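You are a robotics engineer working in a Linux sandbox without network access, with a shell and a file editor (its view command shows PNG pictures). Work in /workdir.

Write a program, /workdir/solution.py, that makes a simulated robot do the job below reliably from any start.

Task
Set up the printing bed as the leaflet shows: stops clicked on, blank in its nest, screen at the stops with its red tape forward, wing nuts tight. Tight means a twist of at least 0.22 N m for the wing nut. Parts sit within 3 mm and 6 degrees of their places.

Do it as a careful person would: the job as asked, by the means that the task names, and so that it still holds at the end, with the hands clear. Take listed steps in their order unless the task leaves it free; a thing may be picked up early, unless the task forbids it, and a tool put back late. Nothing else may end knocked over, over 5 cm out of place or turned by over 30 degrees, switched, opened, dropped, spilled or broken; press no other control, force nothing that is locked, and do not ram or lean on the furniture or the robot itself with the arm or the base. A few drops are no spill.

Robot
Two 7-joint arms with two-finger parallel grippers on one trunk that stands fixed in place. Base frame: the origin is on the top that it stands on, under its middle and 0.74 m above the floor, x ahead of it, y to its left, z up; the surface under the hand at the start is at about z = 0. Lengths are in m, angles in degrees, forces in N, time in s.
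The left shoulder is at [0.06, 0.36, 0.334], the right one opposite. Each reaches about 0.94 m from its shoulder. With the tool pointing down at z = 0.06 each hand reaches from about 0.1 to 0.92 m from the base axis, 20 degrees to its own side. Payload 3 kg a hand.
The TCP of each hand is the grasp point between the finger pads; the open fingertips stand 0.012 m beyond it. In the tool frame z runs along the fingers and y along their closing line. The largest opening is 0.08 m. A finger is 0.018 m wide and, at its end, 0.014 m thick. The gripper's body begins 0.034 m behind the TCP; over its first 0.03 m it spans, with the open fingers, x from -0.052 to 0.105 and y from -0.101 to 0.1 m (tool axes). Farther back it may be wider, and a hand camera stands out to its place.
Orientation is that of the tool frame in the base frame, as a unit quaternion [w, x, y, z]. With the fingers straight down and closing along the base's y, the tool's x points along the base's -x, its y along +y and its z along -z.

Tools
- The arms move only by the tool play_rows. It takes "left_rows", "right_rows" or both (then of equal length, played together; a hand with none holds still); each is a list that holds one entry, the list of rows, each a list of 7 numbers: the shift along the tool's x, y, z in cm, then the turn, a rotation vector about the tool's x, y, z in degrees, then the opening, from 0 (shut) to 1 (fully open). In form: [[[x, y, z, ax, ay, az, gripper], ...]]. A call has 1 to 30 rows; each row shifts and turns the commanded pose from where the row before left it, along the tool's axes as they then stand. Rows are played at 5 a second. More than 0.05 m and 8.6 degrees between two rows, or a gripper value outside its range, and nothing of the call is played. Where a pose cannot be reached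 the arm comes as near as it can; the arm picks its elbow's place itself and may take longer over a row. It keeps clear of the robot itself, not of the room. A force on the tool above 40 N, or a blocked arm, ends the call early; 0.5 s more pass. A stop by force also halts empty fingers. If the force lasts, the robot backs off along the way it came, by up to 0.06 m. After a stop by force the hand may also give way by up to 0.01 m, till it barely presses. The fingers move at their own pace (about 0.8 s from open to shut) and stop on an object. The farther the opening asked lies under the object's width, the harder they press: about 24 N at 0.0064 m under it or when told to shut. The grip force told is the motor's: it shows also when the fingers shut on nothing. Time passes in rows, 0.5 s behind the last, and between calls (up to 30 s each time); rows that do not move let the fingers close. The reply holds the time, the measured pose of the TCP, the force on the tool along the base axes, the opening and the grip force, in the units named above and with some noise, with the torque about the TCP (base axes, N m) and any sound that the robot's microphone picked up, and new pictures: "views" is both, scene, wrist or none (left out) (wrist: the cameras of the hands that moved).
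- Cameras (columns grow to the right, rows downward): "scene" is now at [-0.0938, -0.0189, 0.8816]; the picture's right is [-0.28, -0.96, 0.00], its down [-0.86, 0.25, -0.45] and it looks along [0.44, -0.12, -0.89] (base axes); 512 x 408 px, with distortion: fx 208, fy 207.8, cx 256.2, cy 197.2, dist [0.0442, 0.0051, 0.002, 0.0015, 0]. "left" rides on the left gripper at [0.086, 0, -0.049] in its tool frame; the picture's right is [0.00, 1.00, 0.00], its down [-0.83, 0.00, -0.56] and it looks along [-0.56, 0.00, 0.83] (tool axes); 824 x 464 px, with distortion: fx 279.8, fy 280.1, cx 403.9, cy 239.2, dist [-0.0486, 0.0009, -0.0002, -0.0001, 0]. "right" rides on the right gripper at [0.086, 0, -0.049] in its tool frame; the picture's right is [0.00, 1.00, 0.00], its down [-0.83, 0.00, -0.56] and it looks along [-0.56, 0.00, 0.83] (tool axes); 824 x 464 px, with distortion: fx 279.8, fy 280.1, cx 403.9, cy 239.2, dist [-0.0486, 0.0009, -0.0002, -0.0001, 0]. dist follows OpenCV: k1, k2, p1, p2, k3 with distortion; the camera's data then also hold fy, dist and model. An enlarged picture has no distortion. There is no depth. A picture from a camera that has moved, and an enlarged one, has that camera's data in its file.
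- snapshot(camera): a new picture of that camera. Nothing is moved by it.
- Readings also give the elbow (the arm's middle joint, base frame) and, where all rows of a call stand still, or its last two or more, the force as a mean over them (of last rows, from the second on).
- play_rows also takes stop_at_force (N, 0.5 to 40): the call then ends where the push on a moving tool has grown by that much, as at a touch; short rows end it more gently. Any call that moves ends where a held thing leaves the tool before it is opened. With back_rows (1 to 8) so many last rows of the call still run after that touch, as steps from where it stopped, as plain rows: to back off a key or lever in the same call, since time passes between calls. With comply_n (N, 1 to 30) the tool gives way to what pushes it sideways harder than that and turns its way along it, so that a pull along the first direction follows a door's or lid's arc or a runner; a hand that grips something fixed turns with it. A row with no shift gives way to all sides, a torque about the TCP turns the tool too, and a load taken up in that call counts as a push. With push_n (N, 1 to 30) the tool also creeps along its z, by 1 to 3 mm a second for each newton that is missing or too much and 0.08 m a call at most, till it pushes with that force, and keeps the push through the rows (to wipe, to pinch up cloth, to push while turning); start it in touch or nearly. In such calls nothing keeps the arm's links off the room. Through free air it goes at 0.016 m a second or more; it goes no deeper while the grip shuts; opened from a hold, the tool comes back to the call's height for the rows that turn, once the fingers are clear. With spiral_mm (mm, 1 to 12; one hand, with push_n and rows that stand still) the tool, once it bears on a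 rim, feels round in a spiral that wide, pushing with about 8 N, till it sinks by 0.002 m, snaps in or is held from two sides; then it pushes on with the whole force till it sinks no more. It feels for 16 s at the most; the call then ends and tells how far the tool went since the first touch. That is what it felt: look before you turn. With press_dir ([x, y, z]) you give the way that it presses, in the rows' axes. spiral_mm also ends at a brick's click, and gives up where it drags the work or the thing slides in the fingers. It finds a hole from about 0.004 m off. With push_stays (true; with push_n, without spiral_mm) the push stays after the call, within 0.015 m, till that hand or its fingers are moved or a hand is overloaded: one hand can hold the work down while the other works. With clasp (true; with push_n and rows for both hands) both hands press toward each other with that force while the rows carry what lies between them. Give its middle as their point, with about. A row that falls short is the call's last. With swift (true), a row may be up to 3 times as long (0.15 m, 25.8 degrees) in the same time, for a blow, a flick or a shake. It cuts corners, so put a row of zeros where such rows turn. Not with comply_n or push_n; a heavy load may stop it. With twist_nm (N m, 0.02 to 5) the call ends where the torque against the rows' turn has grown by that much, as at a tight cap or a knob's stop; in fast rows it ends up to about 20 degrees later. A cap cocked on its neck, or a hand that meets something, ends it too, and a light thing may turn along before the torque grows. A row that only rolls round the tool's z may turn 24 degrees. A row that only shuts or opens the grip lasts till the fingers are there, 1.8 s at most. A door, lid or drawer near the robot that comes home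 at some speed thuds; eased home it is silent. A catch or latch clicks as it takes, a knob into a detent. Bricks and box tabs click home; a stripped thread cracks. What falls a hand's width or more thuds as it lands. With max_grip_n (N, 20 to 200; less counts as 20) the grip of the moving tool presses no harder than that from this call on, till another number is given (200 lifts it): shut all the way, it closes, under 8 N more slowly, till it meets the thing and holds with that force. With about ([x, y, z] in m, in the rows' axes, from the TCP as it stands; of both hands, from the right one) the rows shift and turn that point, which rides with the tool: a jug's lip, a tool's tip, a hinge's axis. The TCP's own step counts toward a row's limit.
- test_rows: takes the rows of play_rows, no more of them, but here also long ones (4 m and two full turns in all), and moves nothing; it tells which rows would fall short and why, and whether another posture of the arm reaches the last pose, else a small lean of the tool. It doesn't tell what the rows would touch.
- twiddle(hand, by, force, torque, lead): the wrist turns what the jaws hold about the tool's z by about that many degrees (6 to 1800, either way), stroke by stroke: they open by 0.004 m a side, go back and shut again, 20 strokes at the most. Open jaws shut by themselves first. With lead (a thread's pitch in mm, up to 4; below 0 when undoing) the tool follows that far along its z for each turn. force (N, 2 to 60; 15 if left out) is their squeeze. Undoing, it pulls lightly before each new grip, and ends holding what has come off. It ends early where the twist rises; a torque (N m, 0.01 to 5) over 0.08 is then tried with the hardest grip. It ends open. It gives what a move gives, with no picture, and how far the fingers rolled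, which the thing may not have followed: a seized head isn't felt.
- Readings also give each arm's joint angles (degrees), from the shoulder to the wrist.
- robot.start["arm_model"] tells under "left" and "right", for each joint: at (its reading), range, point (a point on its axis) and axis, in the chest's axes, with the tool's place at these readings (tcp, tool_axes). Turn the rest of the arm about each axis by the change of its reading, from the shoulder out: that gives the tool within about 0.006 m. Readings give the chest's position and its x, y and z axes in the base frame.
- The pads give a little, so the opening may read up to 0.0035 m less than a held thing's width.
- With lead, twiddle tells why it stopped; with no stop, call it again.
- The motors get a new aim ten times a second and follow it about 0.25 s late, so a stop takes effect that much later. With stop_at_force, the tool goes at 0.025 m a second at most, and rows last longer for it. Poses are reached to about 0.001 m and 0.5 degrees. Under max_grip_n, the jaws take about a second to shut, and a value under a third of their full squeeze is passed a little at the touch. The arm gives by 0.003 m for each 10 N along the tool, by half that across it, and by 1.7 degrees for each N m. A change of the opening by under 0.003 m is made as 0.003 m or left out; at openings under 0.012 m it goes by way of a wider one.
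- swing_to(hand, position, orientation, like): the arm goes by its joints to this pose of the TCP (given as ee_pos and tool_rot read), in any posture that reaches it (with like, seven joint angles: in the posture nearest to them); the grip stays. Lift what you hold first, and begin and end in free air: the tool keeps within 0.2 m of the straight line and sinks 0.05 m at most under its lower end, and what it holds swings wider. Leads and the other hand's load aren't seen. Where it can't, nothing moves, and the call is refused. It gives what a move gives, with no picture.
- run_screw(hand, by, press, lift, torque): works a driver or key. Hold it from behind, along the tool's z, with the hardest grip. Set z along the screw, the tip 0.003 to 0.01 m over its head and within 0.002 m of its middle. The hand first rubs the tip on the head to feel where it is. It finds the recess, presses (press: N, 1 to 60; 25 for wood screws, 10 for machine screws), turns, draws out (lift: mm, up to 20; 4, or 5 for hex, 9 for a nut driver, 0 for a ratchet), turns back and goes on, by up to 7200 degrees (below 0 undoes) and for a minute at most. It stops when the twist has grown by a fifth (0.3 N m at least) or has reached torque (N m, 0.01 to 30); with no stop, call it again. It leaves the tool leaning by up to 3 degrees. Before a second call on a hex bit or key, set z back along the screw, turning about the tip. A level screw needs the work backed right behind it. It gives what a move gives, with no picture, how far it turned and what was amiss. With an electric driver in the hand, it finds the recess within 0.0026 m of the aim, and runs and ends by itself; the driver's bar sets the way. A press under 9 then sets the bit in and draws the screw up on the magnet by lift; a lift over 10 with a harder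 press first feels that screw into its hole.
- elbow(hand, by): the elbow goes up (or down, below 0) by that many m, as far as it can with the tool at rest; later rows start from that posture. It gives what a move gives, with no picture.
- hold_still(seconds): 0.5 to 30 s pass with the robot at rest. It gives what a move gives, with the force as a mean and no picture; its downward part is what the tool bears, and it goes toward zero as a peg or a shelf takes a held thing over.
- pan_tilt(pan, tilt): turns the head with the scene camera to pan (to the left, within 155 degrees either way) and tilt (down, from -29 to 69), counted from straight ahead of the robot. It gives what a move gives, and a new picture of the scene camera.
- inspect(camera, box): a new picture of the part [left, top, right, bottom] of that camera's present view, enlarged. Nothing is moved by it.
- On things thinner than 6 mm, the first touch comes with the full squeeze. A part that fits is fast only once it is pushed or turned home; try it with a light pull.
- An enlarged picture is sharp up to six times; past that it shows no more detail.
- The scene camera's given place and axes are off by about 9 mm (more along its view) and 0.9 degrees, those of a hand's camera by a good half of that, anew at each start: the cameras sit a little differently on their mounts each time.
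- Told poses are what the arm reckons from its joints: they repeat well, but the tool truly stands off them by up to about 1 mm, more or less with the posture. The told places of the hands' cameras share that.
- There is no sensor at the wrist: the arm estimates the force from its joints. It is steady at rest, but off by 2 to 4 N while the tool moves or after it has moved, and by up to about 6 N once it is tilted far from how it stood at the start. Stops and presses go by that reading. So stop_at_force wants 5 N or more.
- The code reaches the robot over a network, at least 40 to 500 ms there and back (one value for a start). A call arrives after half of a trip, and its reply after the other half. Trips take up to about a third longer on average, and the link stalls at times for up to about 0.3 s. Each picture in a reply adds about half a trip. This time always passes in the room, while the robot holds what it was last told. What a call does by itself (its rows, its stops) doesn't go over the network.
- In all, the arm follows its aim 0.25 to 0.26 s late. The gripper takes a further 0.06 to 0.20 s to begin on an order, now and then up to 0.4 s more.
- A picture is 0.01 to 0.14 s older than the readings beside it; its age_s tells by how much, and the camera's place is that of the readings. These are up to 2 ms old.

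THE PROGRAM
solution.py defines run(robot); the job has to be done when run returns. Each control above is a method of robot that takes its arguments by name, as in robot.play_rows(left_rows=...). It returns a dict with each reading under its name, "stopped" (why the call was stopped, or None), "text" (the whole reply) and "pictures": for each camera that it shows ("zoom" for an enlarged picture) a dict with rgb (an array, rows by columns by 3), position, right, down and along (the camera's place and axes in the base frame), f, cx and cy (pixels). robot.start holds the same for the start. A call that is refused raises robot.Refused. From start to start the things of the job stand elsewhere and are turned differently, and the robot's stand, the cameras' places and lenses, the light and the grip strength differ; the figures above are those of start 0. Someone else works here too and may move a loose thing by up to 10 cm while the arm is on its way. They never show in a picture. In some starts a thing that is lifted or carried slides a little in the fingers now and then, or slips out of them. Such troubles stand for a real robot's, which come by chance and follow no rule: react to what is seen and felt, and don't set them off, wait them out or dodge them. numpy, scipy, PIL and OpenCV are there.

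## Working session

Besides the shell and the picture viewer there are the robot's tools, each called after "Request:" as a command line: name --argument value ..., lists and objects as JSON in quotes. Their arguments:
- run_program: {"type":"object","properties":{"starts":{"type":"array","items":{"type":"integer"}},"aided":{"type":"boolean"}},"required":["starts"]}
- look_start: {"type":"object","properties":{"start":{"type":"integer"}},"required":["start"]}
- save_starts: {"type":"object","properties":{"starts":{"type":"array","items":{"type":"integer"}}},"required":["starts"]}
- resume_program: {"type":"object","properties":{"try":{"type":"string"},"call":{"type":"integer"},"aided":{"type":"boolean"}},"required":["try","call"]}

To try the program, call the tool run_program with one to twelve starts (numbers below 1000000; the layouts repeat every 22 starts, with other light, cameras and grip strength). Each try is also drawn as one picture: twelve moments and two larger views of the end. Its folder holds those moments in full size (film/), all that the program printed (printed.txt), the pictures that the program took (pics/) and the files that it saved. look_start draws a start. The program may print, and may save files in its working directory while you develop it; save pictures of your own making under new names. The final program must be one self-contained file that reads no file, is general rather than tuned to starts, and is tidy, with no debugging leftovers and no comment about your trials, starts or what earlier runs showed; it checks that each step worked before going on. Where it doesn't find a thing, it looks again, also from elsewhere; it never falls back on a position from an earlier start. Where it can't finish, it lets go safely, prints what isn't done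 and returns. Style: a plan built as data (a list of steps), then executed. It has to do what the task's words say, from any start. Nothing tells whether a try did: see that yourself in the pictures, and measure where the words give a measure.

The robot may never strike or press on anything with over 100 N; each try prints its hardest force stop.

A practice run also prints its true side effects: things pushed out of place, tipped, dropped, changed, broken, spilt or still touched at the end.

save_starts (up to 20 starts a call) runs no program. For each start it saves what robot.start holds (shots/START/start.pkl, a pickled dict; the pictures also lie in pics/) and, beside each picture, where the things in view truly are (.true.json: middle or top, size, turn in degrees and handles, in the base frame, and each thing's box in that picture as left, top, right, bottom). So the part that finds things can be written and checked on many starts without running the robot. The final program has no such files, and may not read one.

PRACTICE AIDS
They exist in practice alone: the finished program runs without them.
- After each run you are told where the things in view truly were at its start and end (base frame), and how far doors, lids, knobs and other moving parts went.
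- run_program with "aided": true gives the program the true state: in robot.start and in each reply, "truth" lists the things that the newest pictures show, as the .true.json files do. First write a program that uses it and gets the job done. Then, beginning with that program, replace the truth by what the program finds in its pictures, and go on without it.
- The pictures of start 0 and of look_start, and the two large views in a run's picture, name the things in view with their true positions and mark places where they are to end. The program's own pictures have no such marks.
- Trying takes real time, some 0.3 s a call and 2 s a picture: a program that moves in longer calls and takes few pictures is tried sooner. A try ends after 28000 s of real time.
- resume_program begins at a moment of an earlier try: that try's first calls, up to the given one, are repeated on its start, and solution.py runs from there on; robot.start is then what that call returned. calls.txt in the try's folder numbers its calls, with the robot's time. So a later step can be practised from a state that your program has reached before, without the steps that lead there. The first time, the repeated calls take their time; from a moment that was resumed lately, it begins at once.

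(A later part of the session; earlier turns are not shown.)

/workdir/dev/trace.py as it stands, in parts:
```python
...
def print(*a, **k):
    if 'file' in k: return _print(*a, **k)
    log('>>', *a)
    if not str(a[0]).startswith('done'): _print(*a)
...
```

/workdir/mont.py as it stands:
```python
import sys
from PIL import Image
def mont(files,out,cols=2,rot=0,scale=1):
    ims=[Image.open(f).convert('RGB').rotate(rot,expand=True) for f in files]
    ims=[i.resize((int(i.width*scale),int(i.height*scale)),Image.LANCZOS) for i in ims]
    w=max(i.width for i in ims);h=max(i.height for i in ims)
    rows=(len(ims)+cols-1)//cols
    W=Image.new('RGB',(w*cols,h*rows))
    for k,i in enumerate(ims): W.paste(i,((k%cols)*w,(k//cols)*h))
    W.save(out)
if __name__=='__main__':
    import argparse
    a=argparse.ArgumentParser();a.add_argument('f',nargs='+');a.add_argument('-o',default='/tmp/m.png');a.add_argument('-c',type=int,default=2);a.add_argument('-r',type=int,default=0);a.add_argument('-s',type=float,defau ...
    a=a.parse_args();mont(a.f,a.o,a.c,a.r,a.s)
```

```bash
cd /workdir; cut -c1-230 runs/020_start5/trace.txt | sed -n 20,150p
```

```text
[  44.1 #27]   recognise wing nut/1(314.3,214.4,0.0 y42.9) q0.54
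[  44.1 #28]   recognise wing nut/1(279.1,325.2,0.0 y0.2) q0.60
[  53.6 #29]  swing left True (350.0,505.3,380.0 y20.0 p-22) [-29 -27   3 136  -1  93  -6] off plan 2.0
[  55.0 #32]   recognise screen/0(441.8,103.2,0.0 y-106.6) q0.62
[  61.0 #33]  swing left True (350.0,205.3,380.0 y-20.0 p-22) [ 16 -27   9 136   5  93   3] off plan 0.0
[  62.2 #35]
    survey
    blank/0(302.7,774.9,12.0 y78.5) q0.95
    strap/0(519.5,742.5,0.0 y52.8) q0.89
    strap/0(419.4,776.3,0.0 y79.7) q0.73
    stop/0(417.6,707.1,0.0 y-0.0) q0.85
    stop/0(338.9,869.1,0.0 y-0.0) q0.89
    stop/0(438.6,663.9,0.0 y-0.0) q0.86
    wing nut/1(314.3,214.4,0.0 y42.9) q0.54
    wing nut/1(279.1,325.2,0.0 y0.2) q0.60
    screen/0(441.8,103.2,0.0 y-106.6) q0.62
[  62.2 #35]  ways stop/0(417.6,707.1,0.0 y-0.0) q0.85 {'lfit': np.float64(0.9), 'lshunt': np.float64(8.3)}
[  62.2 #35]  ways stop/0(338.9,869.1,0.0 y-0.0) q0.89 {'lfit': np.float64(0.9), 'lshunt': np.float64(7.9)}
[  62.2 #35]  ways stop/0(438.6,663.9,0.0 y-0.0) q0.86 {'lfit': np.float64(0.9), 'lshunt': np.float64(8.5)}
[  62.2 #35] TAKE left stop/0(338.9,869.1,0.0 y-0.0) q0.89 fit tool (338.9,869.1,19.5 y60.0 p0)
[  71.3 #36]  swing left True (338.9,869.1,159.5 y60.0 p0) [-55  19  -6 121   3  40  -3] off plan 2.0
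[  73.7 #39]   recognise stop/0(338.7,869.1,0.0 y-0.0) q0.86
[  73.7 #39]   located stop/0(338.7,869.1,0.0 y-0.0) q0.86 [('r stop', [439, 663, 10], -50, 0), ('r stop', [418, 706, 10], -108, 0), ('r stop', [339, 868, 10], 111, 0)]
[  76.0 #41]   located stop/0(338.8,869.0,0.0 y-0.0) q0.89 [('r stop', [439, 663, 10], -50, 0), ('r stop', [418, 706, 10], -108, 0), ('r stop', [339, 868, 10], 111, 0)]
[  80.6 #44]   shut 17.2 (338.4,868.6,19.9 y60.0 p-0) F [-0.5  0.2  1.7]
[  82.6 #46]   held q0.90 w17.2 [1.01 0.07 0.28] [-0.04  0.29 -0.  ] tilt 0.1
[  82.6 #46] PLACE side stop
[  85.3 #47]  swing left True (429.9,480.0,159.0 y15.7 p0) [-15  -8  -3 158   0  30  -2] off plan 0.0
[  86.7 #50]   held q0.97 w17.2 [-0.05  0.02  0.03] [ 0.05 -0.01 -0.02] tilt 0.1
[  86.7 #51]   bed q0.79 n611 (328.2,505.8,-0.1 y165.8) [ 0.09 -0.52 -0.15] [0.   0.   0.07]
[  89.1 #53]   held q0.86 w17.2 [ 0.   -0.   -0.01] [ 0.02 -0.09 -0.01] tilt -0.0
[  89.1 #54]   bed q0.65 n1378 (328.6,506.0,-0.7 y165.6) [-0.24 -0.28 -0.73] [ 0.   0.  -0.2]
[  94.0 #57]   stopped play_rows stopped in row 2 (left hand): the force on the tool changed by as much as was asked; the commanded pose now lies on the row's line
[  96.3 #59]   stopped play_rows stopped in row 1 (left hand): the force on the tool changed by as much as was asked; the commanded pose now lies on the row's line
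[  96.3 #59]   lower True [-0.22 -0.2   2.12] [ 0.1  -0.04  0.21] F [-3.3 -1.6  2.4]
[ 100.3 #62]   shut 0.0 (430.9,480.8,65.7 y15.7 p0) F [-0.6  0.6 -0.5]
[ 102.2 #64]    heard: snap
[ 103.3 #65]   click heard: snap
[ 104.4 #68]   bed q0.75 n1044 (328.5,506.1,-0.3 y165.8) [ 0.02 -0.05 -0.27] [0.   0.   0.23]
[ 104.4 #68]   confirm q0.91 [-0.13 -0.14  0.53] [ 0.    0.25 -0.  ] [('r stop', [439, 663, 10], -50, 0), ('r stop', [418, 706, 10], -108, 0), ('r stop', [430, 479, 31], 67, 0)]
[ 104.4 #68] >> done: side stop
[ 104.4 #68]  ways stop/0(417.6,707.1,0.0 y-0.0) q0.85 {'lfit': np.float64(0.7), 'lshunt': np.float64(8.3)}
[ 104.4 #68]  ways stop/0(438.6,663.9,0.0 y-0.0) q0.86 {'lfit': np.float64(0.7), 'lshunt': np.float64(8.5)}
[ 104.4 #68] TAKE left stop/0(417.6,707.1,0.0 y-0.0) q0.85 fit tool (417.6,707.1,19.5 y90.0 p0)
[ 110.8 #70]  swing left True (417.6,707.1,159.5 y90.0 p0) [-42   8  -2 138   0  34  46] off plan 3.0
[ 112.6 #73]   recognise stop/0(417.5,707.0,0.0 y-0.0) q0.86
[ 112.6 #73]   located stop/0(417.5,707.0,0.0 y-0.0) q0.86 [('r stop', [439, 663, 10], -50, 0), ('r stop', [418, 706, 10], -108, 0), ('r stop', [430, 479, 31], 67, 0)]
[ 114.9 #75]   located stop/0(418.1,706.8,0.0 y-0.0) q0.90 [('r stop', [439, 663, 10], -50, 0), ('r stop', [418, 706, 10], -108, 0), ('r stop', [430, 479, 31], 67, 0)]
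[ 119.4 #78]   shut 16.2 (418.3,706.7,20.0 y90.4 p-0) F [0.  0.1 0.5]
[ 121.3 #80]   held q0.95 w16.2 [ 1.13 -0.42 -0.04] [-0.22  0.09 -0.01] tilt 0.1
[ 121.3 #80] PLACE first front stop
[ 123.6 #81]  swing left True (404.5,564.5,159.0 y106.2 p0) [-29  -6  -2 156   0  30  76] off plan 1.0
[ 125.0 #84]   held q0.93 w16.2 [-0.01 -0.01  0.01] [-0.03 -0.    0.01] tilt 0.1
[ 125.0 #85]   bed q0.72 n713 (327.8,505.6,0.5 y165.9) [0.6  0.71 0.51] [0.   0.   0.08]
[ 127.4 #87]   held q0.95 w16.2 [-0.04  0.03  0.03] [-0.01 -0.02  0.02] tilt 0.1
[ 127.4 #88]   bed q0.59 n1118 (327.7,505.8,-0.2 y165.7) [ 0.17 -0.2  -0.17] [ 0.    0.   -0.22]
[ 131.6 #91]   lower True [-0.2  -0.24  1.37] [ 0.04 -0.09 -0.15] F [-1.3 -1.2  5.9]
[ 135.6 #94]   shut 0.0 (404.1,563.8,65.3 y105.8 p-0) F [ 0.5  0.8 -0.4]
[ 137.5 #96]    heard: snap
[ 138.6 #97]   click heard: snap
[ 139.7 #100]   bed q0.67 n1011 (327.8,505.7,0.3 y165.7) [-0.14  0.02  0.28] [0.   0.   0.06]
[ 139.7 #100]   confirm q0.94 [0.18 0.26 0.31] [0.09 0.2  0.  ] [('r stop', [439, 663, 10], -50, 0), ('r stop', [404, 563, 31], -93, 0), ('r stop', [430, 480, 31], 67, 0)]
[ 139.7 #100] >> done: first front stop
[ 139.7 #100]  ways stop/0(438.6,663.9,0.0 y-0.0) q0.86 {'lfit': np.float64(2.1), 'lshunt': np.float64(7.9)}
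[ 139.7 #100] TAKE left stop/0(438.6,663.9,0.0 y-0.0) q0.86 fit tool (438.6,663.9,19.5 y120.0 p0)
[ 144.5 #102]  swing left True (438.6,663.9,159.5 y120.0 p0) [-31   6  -8 140   2  34  80] off plan 6.0
[ 146.3 #105]   recognise stop/0(439.0,663.5,0.0 y-0.0) q0.92
[ 146.3 #105]   located stop/0(439.0,663.5,0.0 y-0.0) q0.92 [('r stop', [439, 663, 10], -50, 0), ('r stop', [404, 563, 31], -93, 0), ('r stop', [430, 480, 31], 67, 0)]
[ 148.5 #107]   located stop/0(439.0,663.9,0.0 y-0.0) q0.89 [('r stop', [439, 663, 10], -50, 0), ('r stop', [404, 563, 31], -93, 0), ('r stop', [430, 480, 31], 67, 0)]
[ 153.1 #110]   shut 16.8 (439.2,663.8,19.9 y120.3 p-0) F [-0.8  2.3  2.4]
[ 154.8 #112]   held q0.88 w16.8 [ 0.96 -0.29  0.3 ] [-0.14  0.3   0.05] tilt 0.3
[ 154.8 #112] PLACE second front stop
[ 157.9 #113]  swing left True (288.3,593.3,159.0 y46.0 p0) [-10 -24 -44 168 -30  33  21] off plan 0.0
[ 159.4 #116]   held q0.83 w16.8 [-0.05 -0.01 -0.03] [-0.13 -0.    0.01] tilt 0.3
[ 159.4 #117]   bed q0.73 n762 (327.7,505.8,-0.4 y165.9) [ 0.11 -0.03 -0.4 ] [0.   0.   0.21]
[ 162.0 #119]   held q0.84 w16.8 [-0.02  0.01  0.05] [0.01 0.02 0.01] tilt 0.3
[ 162.0 #120]   bed q0.72 n1157 (328.6,505.6,-0.5 y165.9) [-0.9  -0.05 -0.52] [ 0.    0.   -0.07]
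[ 164.2 #122]   held q0.86 w16.8 [ 0.01 -0.01 -0.01] [-0.   -0.01  0.01] tilt 0.3
[ 164.2 #123]   bed q0.71 n1095 (328.8,505.7,-0.6 y165.9) [-0.22 -0.15 -0.61] [0.   0.   0.04]
[ 168.8 #126]   stopped play_rows stopped in row 2 (left hand): the force on the tool changed by as much as was asked; the commanded pose now lies on the row's line
[ 170.9 #128]   stopped play_rows stopped in row 2 (left hand): the force on the tool changed by as much as was asked; the commanded pose now lies on the row's line
[ 170.9 #128]   lower False [-0.48 -0.47 10.4 ] [-0.12 -0.25 -0.18] F [-0.5  0.4 -0.2]
[ 171.8 #130]   held q0.86 w16.8 [-0.18  0.02 -0.  ] [0.39 3.91 0.  ] tilt 4.2
[ 171.8 #131]   bed q0.71 n1168 (328.7,505.8,-0.7 y165.9) [ 0.19 -0.07 -0.71] [ 0.    0.   -0.03]
[ 174.1 #133]   held q0.86 w16.8 [-0.03  0.02  0.01] [ 0.07 -0.01  0.01] tilt 4.2
[ 174.1 #134]   bed q0.68 n1160 (328.6,505.8,-0.5 y165.9) [ 0.02  0.08 -0.51] [0.   0.   0.08]
[ 178.5 #137]   stopped play_rows stopped in row 2 (left hand): the force on the tool changed by as much as was asked; the commanded pose now lies on the row's line
[ 180.7 #139]   stopped play_rows stopped in row 2 (left hand): the force on the tool changed by as much as was asked; the commanded pose now lies on the row's line
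[ 180.7 #139]   lower False [0.05 0.04 9.79] [ 0.22  0.02 -0.01] F [ 0.8 -0.1 -0.7]
[ 181.7 #141]   held q0.85 w16.8 [-0.41  0.08  0.09] [ 0.94  5.81 -0.07] tilt 10.0
[ 181.7 #142]   bed q0.71 n1240 (328.7,505.7,-0.7 y165.8) [-0.08 -0.   -0.69] [ 0.    0.   -0.12]
[ 185.0 #144]   held q0.85 w16.8 [-0.06  0.04  0.05] [ 0.05 -0.01  0.01] tilt 10.0
[ 185.0 #145]   bed q0.67 n1276 (328.3,505.8,-0.6 y165.9) [ 0.38  0.07 -0.62] [0.   0.   0.08]
[ 189.9 #148]   stopped play_rows stopped in row 2 (left hand): the force on the tool changed by as much as was asked; the commanded pose now lies on the row's line
[ 191.8 #150]   stopped play_rows stopped in row 1 (left hand): the force on the tool changed by as much as was asked; the commanded pose now lies on the row's line
[ 191.8 #150]   lower False [ 0.34 -0.08  5.36] [ 0.1   0.04 -0.  ] F [-2.1 -0.6 -1.5]
[ 191.8 #150] TROUBLE the stop does not go in [('ng bed', [325, 493, 37], 166, 0), (' blank', [303, 774, 15], -101, 0), ('screen', [444, 101, 10], -106, 0), (' strap', [420, 775, 5], 80, 0), (' strap', [520, 742, 5], 53, 0), ('r s
[ 191.8 #150] >> second front stop: the stop does not go in
[ 191.8 #150] PLACE second front stop
[ 194.6 #152] REFUSED swing_to it found no way there; nothing moved
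[ 194.6 #152]  swing left False (380.0,359.8,600.0 y-0.0 p-20) [  90   40 -119  171   61   35  -38] off plan 121.0
[ 196.2 #154] REFUSED swing_to it found no way there; nothing moved
[ 196.2 #154]  swing left False (380.0,359.8,600.0 y-0.0 p-20) [  92   60 -136  165   44   63  -33] off plan 138.0
[ 196.2 #154] TROUBLE the left arm finds no way up [('ng bed', [260, 578, 176], 127, 75), (' blank', [303, 774, 15], -101, 0), ('screen', [444, 101, 10], -106, 0), (' strap', [420, 775, 5], 80, 0), (' strap', [520, 742, 5], 53, 0)
[ 196.2 #154] >> second front stop: the left arm finds no way up
[ 196.2 #154] PUT DOWN
[ 196.2 #155] REFUSED swing_to it found no way there; nothing moved
[ 196.2 #155]  swing left False (380.0,359.8,600.0 y-0.0 p-20) [  92   60 -136  165   44   63  -33] off plan 138.0
[ 204.2 #157] REFUSED swing_to it found no way there; nothing moved
[ 204.2 #157]  swing left False (380.0,359.8,600.0 y-0.0 p-20) [  88   63 -147  150   33   79  -30] off plan 149.0
[ 204.2 #157] TROUBLE the left arm finds no way up [('ng bed', [277, 569, 295], 132, 76), (' blank', [303, 774, 15], -101, 0), ('screen', [444, 101, 10], -106, 0), (' strap', [420, 775, 5], 80, 0), (' strap', [520, 742, 5], 53, 0)
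[ 204.2 #157] >> second front stop: the left arm finds no way up
[ 204.2 #157] PUT DOWN
[ 213.7 #158]   stopped swing_to stopped (left hand): the force on the tool passed its limit at 40 N (the readings are from after the stop); the commanded pose is 
[ 213.7 #158]  swing left False (410.2,681.7,160.5 y-90.0 p10) [  51   21 -114  148   41   41  -70] off plan 117.0
[ 213.7 #159] REFUSED swing_to it found no way there; nothing moved
[ 213.7 #159]  swing left False (380.0,359.8,600.0 y-0.0 p-20) [  51   21 -114  148   41   41  -70] off plan 115.0
[ 215.3 #161] REFUSED swing_to it found no way there; nothing moved
[ 215.3 #161]  swing left False (380.0,359.8,600.0 y-0.0 p-20) [  57   35 -128  140   39   64  -69] off plan 130.0
[ 215.3 #161] TROUBLE the left arm finds no way up [('ng bed', [269, 738, 233], 108, 83), (' blank', [331, 853, 10], -112, 7), ('screen', [444, 101, 10], -106, 0), (' strap', [420, 775, 5], 80, 0), (' strap', [520, 742, 5], 53, 0)
[ 215.3 #161] >> second front stop: the left arm finds no way up
[ 215.3 #161] PUT DOWN
[ 215.3 #162] REFUSED swing_to it found no way there; nothing moved
[ 215.3 #162]  swing left False (407.2,680.9,160.5 y-60.0 p10) [  57   35 -128  140   39   64  -69] off plan 140.0
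[ 215.3 #163] REFUSED swing_to it found no way there; nothing moved
[ 215.3 #163]  swing left False (380.0,359.8,600.0 y-0.0 p-20) [  57   35 -128  140   39   64  -69] off plan 130.0
[ 224.0 #165] REFUSED swing_to it found no way there; nothing moved
[ 224.0 #165]  swing left False (380.0,359.8,600.0 y-0.0 p-20) [  58   38 -136  126   34   80  -66] off plan 138.0
[ 224.0 #165] TROUBLE the left arm finds no way up [('ng bed', [263, 748, 352], 109, 81), (' blank', [331, 853, 10], -112, 7), ('screen', [444, 101, 10], -106, 0), (' strap', [420, 775, 5], 80, 0), (' strap', [520, 742, 5], 53, 0)
[ 224.0 #165] >> second front stop: the left arm finds no way up
[ 224.0 #165] PUT DOWN
```

```bash
cd /workdir && ls runs/020_start5 | tr '\n' ' '; cd runs/020_start5; python3 ../../mont.py $(ls o*held*.jpg | tail -7 | head -6) -c 2 -s 0.8
```

```text
calls.txt film film.png o001_rec95.jpg o002_rec89.jpg o003_rec73.jpg o004_rec85.jpg o005_rec89.jpg o006_rec86.jpg o007_rec54.jpg o008_rec60.jpg o009_rec62.jpg o010_rec86.jpg o011_pick.jpg o012_held.jpg o013_placed.jpg o014_rec86.jpg o015_pick.jpg o016_held.jpg o017_placed.jpg o018_rec92.jpg o019_pick.jpg o020_held.jpg o021_held.jpg o022_held.jpg o023_held.jpg o024_held.jpg o025_held.jpg o026_trouble.jpg o027_trouble.jpg o028_trouble.jpg o029_trouble.jpg o030_trouble.jpg o031_trouble.jpg o032_trouble.jpg o033_trouble.jpg o034_trouble.jpg o035_trouble.jpg o036_rec26.jpg o037_rec22.jpg pics printed.txt solution.py trace.txt 
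```

View /tmp/m.png

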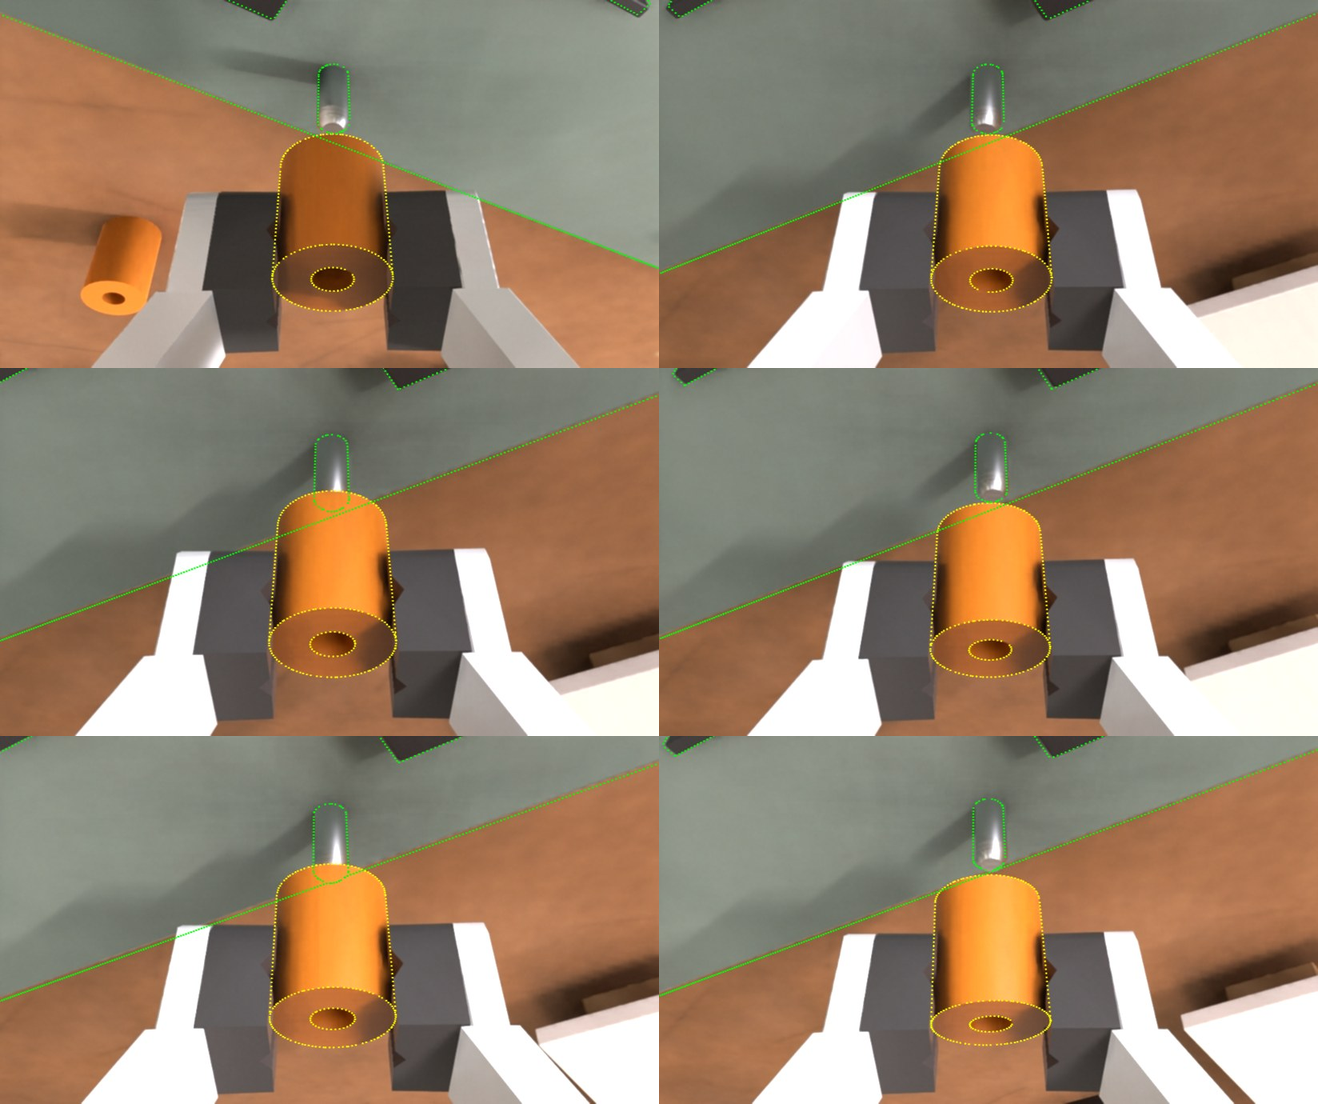

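```bash
cd /workdir && python3 -c "
import pickle
s=pickle.load(open('shots/0/start.pkl','rb')); print(s['arm_model']['left']['range'])"; sed -i 's/np.float64(\([0-9.]*\))/\1/g' runs/020*/trace.txt; grep -n "done: second strap" runs/020_start2/trace.txt; awk '/done: second strap/{f=1} f' runs/020_start2/trace.txt | cut -c1-200 | head -120
```

```text
[[-164.0, 164.0], [-99.0, 99.0], [-164.0, 164.0], [6.0, 174.0], [-164.0, 164.0], [-33.0, 179.0], [-209.0, 119.0]]
194:[ 293.8 #279] >> done: second strap
[ 293.8 #279] >> done: second strap
[ 293.8 #279]  ways wing nut/1(178.8,-353.1,0.0 y-96.9) q0.59 {}
[ 293.8 #279]  ways wing nut/1(254.0,-296.0,0.0 y19.2) q0.67 {'rright': 7.4, 'rshunt': 11.1, 'lright': 5.6, 'lshunt': 7.5}
[ 293.8 #279] TAKE left wing nut/1(254.0,-296.0,0.0 y19.2) q0.67 right tool (254.9,-295.7,16.3 y-160.8 p27)
[ 298.9 #281]  swing left True (269.7,-290.5,156.3 y-160.8 p27) [  45   40   26   94   13   53 -103] off plan 2.0
[ 300.2 #284]   recognise wing nut/1(254.9,-296.0,0.0 y64.7) q0.14
[ 300.2 #286]   recognise wing nut/1(257.9,-299.7,0.0 y18.1) q0.51
[ 300.2 #286] TROUBLE the wing nut is not where it was [('ng bed', [334, -82, 37], 10, 0), (' blank', [336, -93, 24], -170, 0), ('screen', [336, -94, 38], 10, 0), (' strap', [263, -28, 53], 10, 0), ('
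[ 300.2 #286] >> first wing nut: the wing nut is not where it was
[ 300.2 #286]  ways wing nut/1(178.8,-353.1,0.0 y-96.9) q0.59 {}
[ 300.2 #286]  ways wing nut/1(257.9,-299.7,0.0 y18.1) q0.51 {'rright': 7.3, 'rshunt': 10.5, 'lright': 5.4, 'lshunt': 7.5}
[ 300.2 #286] TAKE left wing nut/1(257.9,-299.7,0.0 y18.1) q0.51 right tool (258.8,-299.4,16.3 y-161.9 p27)
[ 305.1 #287]  swing left True (273.7,-294.5,156.3 y-161.9 p27) [  47   40   23   92   15   54 -105] off plan 1.0
[ 306.1 #290]   recognise wing nut/1(257.6,-299.7,0.0 y17.5) q0.48
[ 306.1 #290]   located wing nut/1(257.6,-299.6,0.0 y18.3) q0.47 [('ng nut', [258, -298, 8], 109, 90), ('ng nut', [183, -356, 8], -7, 90)]
[ 308.9 #292]   located wing nut/1(257.5,-299.4,0.0 y18.0) q0.60 [('ng nut', [258, -298, 8], 109, 90), ('ng nut', [183, -356, 8], -7, 90)]
[ 312.8 #295]   shut 35.0 (259.1,-299.4,16.1 y-162.1 p27) F [1.  0.2 0.5]
[ 314.4 #297]   held q0.55 w35.0 [-0.21  0.73  0.62] [ 0.43 -1.17 -0.6 ] tilt -1.0
[ 314.4 #297] PUT DOWN
[ 319.7 #298]  swing left True (519.6,201.7,157.4 y-90.0 p-44) [ 58  20 -28 125 -31  65 -40] off plan 1.0
[ 322.3 #303]   held q0.67 w35.0 [ 0.18  0.14 -0.13] [0.82 0.84 0.07] tilt -0.2
[ 327.3 #307]  put wing nut/0(519.9,231.3,0.0 y91.0) q0.00 [('ng nut', [520, 231, 11], -179, 0), ('ng nut', [183, -356, 8], -7, 90)]
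[ 327.3 #307]  ways wing nut/1(178.8,-353.1,0.0 y-96.9) q0.59 {}
[ 327.3 #307]  ways wing nut/0(519.9,231.3,0.0 y91.0) q0.00 {'rfit': 1.2, 'rshunt': 6.3, 'lfit': 0.9, 'lshunt': 6.3}
[ 327.3 #307] TAKE left wing nut/0(519.9,231.3,0.0 y91.0) q0.00 fit tool (519.9,231.3,15.5 y1.0 p0)
[ 330.6 #308]  swing left True (519.9,231.3,155.5 y1.0 p0) [ 22   5  -6 142   1  33  16] off plan 1.0
[ 331.8 #311]   recognise wing nut/0(519.7,230.4,0.0 y89.6) q0.59
[ 331.8 #311]   located wing nut/0(519.7,230.4,0.0 y89.5) q0.60 [('ng nut', [520, 231, 11], -179, 0), ('ng nut', [183, -356, 8], -7, 90)]
[ 334.4 #313]   located wing nut/0(519.4,230.2,0.0 y89.4) q0.60 [('ng nut', [520, 231, 11], -179, 0), ('ng nut', [183, -356, 8], -7, 90)]
[ 338.5 #316]   shut 14.0 (519.5,229.1,15.6 y-0.5 p-0) F [ 0.2  0.2 -0.7]
[ 340.3 #318]   held q0.65 w14.0 [ 0.72 -0.32 -0.64] [ 0.66 -0.84  0.8 ] tilt -1.0
[ 340.3 #318] PLACE first wing nut
[ 343.0 #319]  swing left True (264.8,-29.7,194.7 y-19.7 p-1) [ 62  -5   0 147   0  39  42] off plan 8.0
[ 344.1 #322]   held q0.70 w14.0 [-0.36  0.03  0.24] [ 0.07  0.23 -1.52] tilt -0.7
[ 344.1 #323]   bed q0.62 n883 (335.3,-95.6,-0.4 y9.2) [-0.06  0.2  -0.41] [ 0.    0.   -0.19]
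[ 346.0 #325]   held q0.71 w14.0 [-0.37  0.07  0.21] [-0.01  0.48 -0.13] tilt -0.3
[ 346.0 #326]   bed q0.48 n2045 (335.0,-96.3,-0.6 y9.0) [-0.38 -0.71 -0.63] [ 0.    0.   -0.16]
[ 352.1 #331]   lower True [-0.14  0.53  7.92] [ -0.24   0.48 -49.76] F [0.9 4.8 2.2]
[ 357.7 #334]  swing left True (263.0,-28.6,222.0 y-30.0 p0) [ 76  -9 -14 147  -3  42  35] off plan 4.0
[ 358.7 #337]   bed q0.66 n899 (335.7,-96.2,-0.6 y9.4) [ 0.74 -0.   -0.58] [0.   0.   0.41]
[ 360.4 #339]   nut q0.69 (-60.7,78.9,64.3 y9.6) lag -1 [ 75   8 -12 149   5  23  29] [('ng nut', [264, -28, 74], 110, 0)]
[ 363.9 #342]   shut 13.8 (262.5,-27.8,81.4 y-71.2 p0) F [0.3 1.  0.7]
[ 365.9 #343]   turn 139 False False 139 w 13.8 F [ 3.1 -4.  -0.1]
[ 369.9 #346]   nut q0.70 (-60.7,78.7,63.6 y-129.6) lag 0 [ 76  13 -12 149   9  19  26] [('ng nut', [264, -28, 74], -29, 0)]
[ 372.3 #349]   shut 13.8 (263.1,-28.8,81.5 y-30.4 p-0) F [0.6 1.5 0.7]
[ 374.7 #350]   turn 180 False False 180 w 13.8 F [-0.2  0.6  3.2]
[ 378.8 #353]   nut q0.74 (-61.1,78.5,63.0 y50.3) lag 0 [ 77  13 -13 149   8  19  27] [('ng nut', [263, -28, 73], 150, 0)]
[ 381.3 #356]   shut 13.8 (262.9,-28.5,79.7 y-30.5 p0) F [0.8 3.  0.5]
[ 384.1 #357]   turn 180 False False 180 w 13.8 F [4.2 1.2 0.2]
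[ 388.2 #360]   nut q0.70 (-61.1,78.7,62.3 y-129.6) lag 0 [ 76  13 -12 148   9  19  26] [('ng nut', [263, -28, 73], -30, 0)]
[ 390.7 #363]   shut 13.8 (262.4,-28.4,79.9 y-30.3 p0) F [1.8 2.4 0. ]
[ 393.2 #364]   turn 180 False False 181 w 13.8 F [4.6 1.2 2.2]
[ 397.4 #367]   nut q0.71 (-61.1,78.5,62.1 y50.1) lag 0 [ 76  13 -12 149   9  18  27] [('ng nut', [263, -28, 72], 150, 0)]
[ 399.8 #370]   shut 13.8 (262.7,-28.7,79.3 y-31.0 p-0) F [1.5 2.  0.1]
[ 402.2 #371]   turn 180 False False 180 w 13.8 F [1.  2.3 2.4]
[ 406.1 #374]   nut q0.70 (-61.3,78.6,61.8 y-129.5) lag 0 [ 76  13 -12 148   8  19  26] [('ng nut', [263, -28, 72], -29, 0)]
[ 408.5 #377]   shut 13.8 (262.4,-28.3,79.4 y-30.4 p0) F [ 1.1  1.7 -0.3]
[ 410.9 #378]   turn 180 False False 180 w 13.8 F [2.2 0.4 3.4]
[ 414.6 #381]   nut q0.70 (-61.0,78.8,61.1 y50.9) lag 1 [ 76  13 -12 149   8  18  27] [('ng nut', [263, -28, 71], 151, 0)]
[ 417.2 #384]   shut 13.8 (262.9,-28.6,77.9 y-30.0 p-0) F [ 0.5  1.3 -0.1]
[ 419.6 #385]   turn 180 False False 180 w 13.8 F [1.4 2.  0.1]
[ 423.3 #388]   nut q0.66 (-61.2,79.0,60.6 y-129.4) lag 0 [ 76  13 -12 149   9  18  25] [('ng nut', [263, -28, 71], -29, 0)]
[ 425.8 #391]   shut 14.0 (261.9,-28.3,78.0 y-30.1 p-0) F [ 0.4  1.8 -0.3]
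[ 428.5 #392]   turn 180 False False 181 w 13.8 F [3.8 2.2 1.7]
[ 432.2 #395]   nut q0.72 (-61.3,78.4,59.8 y51.1) lag 1 [ 77  14 -13 148   9  19  26] [('ng nut', [263, -28, 70], 151, 0)]
[ 434.6 #398]   shut 14.0 (262.3,-28.5,76.7 y-29.8 p0) F [1.3 0.1 0. ]
[ 438.0 #399]   turn 181 False False 181 w 13.8 F [ 2.9  2.2 -0.9]
[ 441.7 #402]   nut q0.75 (-61.4,78.6,59.4 y-129.1) lag 1 [ 77  14 -12 149   9  18  26] [('ng nut', [263, -28, 70], -29, 0)]
[ 444.2 #405]   shut 14.0 (261.6,-28.3,76.9 y-30.3 p0) F [ 2.1  3.2 -1.2]
[ 446.6 #406]   turn 180 False False 180 w 13.8 F [3.7 0.8 1.4]
[ 450.3 #409]   nut q0.72 (-61.7,78.7,59.0 y50.9) lag 0 [ 80  14 -15 148  11  18  24] [('ng nut', [263, -28, 69], 151, 0)]
[ 452.8 #412]   shut 13.8 (262.8,-29.0,76.3 y-30.0 p-0) F [0.3 1.3 0.4]
[ 464.4 #427]   turn 180 True False 180 w 13.8 F [-3.4 -0.1  0.3]
[ 468.2 #430]   nut q0.70 (-61.6,78.5,58.4 y-129.0) lag 0 [ 79  14 -14 148  10  18  25] [('ng nut', [263, -28, 69], -29, 0)]
[ 470.6 #433]   shut 13.8 (262.6,-28.6,75.7 y-29.7 p-0) F [ 1.4  1.  -1. ]
[ 482.0 #448]   turn 180 True False 180 w 13.8 F [ 1.2  0.5 -0.9]
[ 485.7 #451]   nut q0.70 (-61.3,78.6,57.9 y51.3) lag 0 [ 78  14 -13 148  10  18  26] [('ng nut', [263, -28, 68], 151, 0)]
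[ 488.2 #454]   shut 13.8 (262.8,-28.7,74.7 y-29.8 p-0) F [-0.3 -0.3  0.7]
[ 499.6 #469]   turn 181 True False 178 w 14.3 F [-0.5 -2.3 -0.2]
[ 503.3 #472]   nut q0.61 (-61.4,79.0,57.8 y-96.2) lag 30 [ 78  14 -14 148  11  18  22] [('ng nut', [263, -28, 68], 4, 0)]
[ 507.7 #475]   shut 13.8 (261.4,-28.4,75.0 y2.9 p0) F [1.1 0.8 0.3]
[ 510.2 #478]   stopped play_rows stopped in row 1 (left hand): the torque grew by the amount asked; the commanded pose is now the measured one
[ 511.1 #479]   stopped play_rows stopped in row 1 (left hand): the torque grew by the amount asked; the commanded pose is now the measured one
[ 512.0 #480]   stopped play_rows stopped in row 1 (left hand): the torque grew by the amount asked; the commanded pose is now the measured one
[ 512.9 #481]   stopped play_rows stopped in row 1 (left hand): the torque grew by the amount asked; the commanded pose is now the measured one
[ 513.8 #482]   stopped play_rows stopped in row 1 (left hand): the torque grew by the amount asked; the commanded pose is now the measured one
[ 514.7 #483]   stopped play_rows stopped in row 1 (left hand): the torque grew by the amount asked; the commanded pose is now the measured one
[ 515.6 #484]   stopped play_rows stopped in row 1 (left hand): the torque grew by the amount asked; the commanded pose is now the measured one
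[ 516.5 #485]   stopped play_rows stopped in row 1 (left hand): the torque grew by the amount asked; the commanded pose is now the measured one
[ 517.4 #486]   stopped play_rows stopped in row 1 (left hand): the torque grew by the amount asked; the commanded pose is now the measured one
[ 518.3 #487]   stopped play_rows stopped in row 1 (left hand): the torque grew by the amount asked; the commanded pose is now the measured one
[ 519.2 #488]   stopped play_rows stopped in row 1 (left hand): the torque grew by the amount asked; the commanded pose is now the measured one
[ 520.0 #489]   stopped play_rows stopped in row 1 (left hand): the torque grew by the amount asked; the commanded pose is now the measured one
[ 521.0 #490]   stopped play_rows stopped in row 1 (left hand): the torque grew by the amount asked; the commanded pose is now the measured one
[ 521.8 #491]   stopped play_rows stopped in row 1 (left hand): the torque grew by the amount asked; the commanded pose is now the measured one
[ 522.7 #492]   stopped play_rows stopped in row 1 (left hand): the torque grew by the amount asked; the commanded pose is now the measured one
[ 523.7 #493]   stopped play_rows stopped in row 1 (left hand): the torque grew by the amount asked; the commanded pose is now the measured one
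[ 523.7 #493]   turn 213 True True 63 w 15.2 F [-0.6  0.1 -0.8]
[ 525.4 #495] TROUBLE the wing nut is not on its stud [('ng bed', [331, -84, 37], 5, 0), (' blank', [333, -96, 24], -175, 0), ('screen', [332, -96, 38], 5, 0), (' strap', [265, -24, 53], 5, 0), (' str
[ 525.4 #495] >> first wing nut: the wing nut is not on its stud
[ 525.4 #495]  ways wing nut/1(178.8,-353.1,0.0 y-96.9) q0.59 {}
[ 525.4 #495] TROUBLE no hand can take the wing nut where it lies [('ng bed', [331, -84, 37], 5, 0), (' blank', [333, -96, 24], -175, 0), ('screen', [332, -96, 38], 5, 0), (' strap', [265, -24, 53], 5
[ 525.4 #495] >> first wing nut: no hand can take the wing nut where it lies
[ 531.1 #497]  swing left True (380.0,360.0,600.0 y-0.0 p-20) [ -2 -23   1 100   0 123  -1] off plan 1.0
[ 532.9 #498]  swing right True (350.0,-96.2,380.0 y20.0 p-22) [ 33 -16   5 126   8  91  16] off plan 0.0
[ 533.9 #501]   recognise wing nut/1(183.3,-355.1,0.0 y-98.0) q0.62
[ 533.9 #502]   recognise wing nut/1(637.8,-542.9,0.0 y7.2) q0.12
[ 533.9 #503]   recognise wing nut/1(122.3,-375.0,0.0 y-179.7) q0.14
[ 533.9 #504]   recognise wing nut/1(719.3,-718.7,0.0 y-14.8) q0.14
[ 533.9 #504]  ways wing nut/1(183.3,-355.1,0.0 y-98.0) q0.62 {'lshunt': 13.5}
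[ 533.9 #504] TAKE left wing nut/1(183.3,-355.1,0.0 y-98.0) q0.62 shunt tool (184.3,-353.2,17.0 y-8.0 p-40)
[ 539.2 #505]  swing right True (380.0,-360.0,600.0 y-0.0 p-20) [ -3 -23   2 100   1 123  -1] off plan 0.0
[ 542.3 #506]  swing left True (207.3,-356.4,157.0 y-8.0 p-40) [63 62 14 51 23 88 58] off plan 3.0
[ 542.3 #507]   test left hand would fall short: row 2 (row 2: the arm would meet the robot's body; short by 0.037 m and 0.0 degrees; no clear posture reaches the last pose from here)
[ 542.3 #507] TROUBLE the left hand would fall short [('ng bed', [331, -84, 37], 5, 0), (' blank', [333, -96, 24], -175, 0), ('screen', [332, -96, 38], 5, 0), (' strap', [265, -24, 53], 5, 0), (' stra
[ 542.3 #507] >> first wing nut: the left hand would fall short
[ 542.3 #507]  ways wing nut/1(183.3,-355.1,0.0 y-98.0) q0.62 {'lshunt': 16.4}
[ 542.3 #507] TAKE left wing nut/1(183.3,-355.1,0.0 y-98.0) q0.62 shunt tool (184.3,-353.2,17.0 y-8.0 p-40)
[ 543.5 #508]  swing left True (207.3,-356.4,157.0 y-8.0 p-40) [62 62 14 51 23 88 58] off plan 3.0
[ 543.5 #509]   test left hand would fall short: row 2 (row 2: the arm would meet the robot's body; short by 0.037 m and 0.0 degrees; no clear posture reaches the last pose from here)
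```

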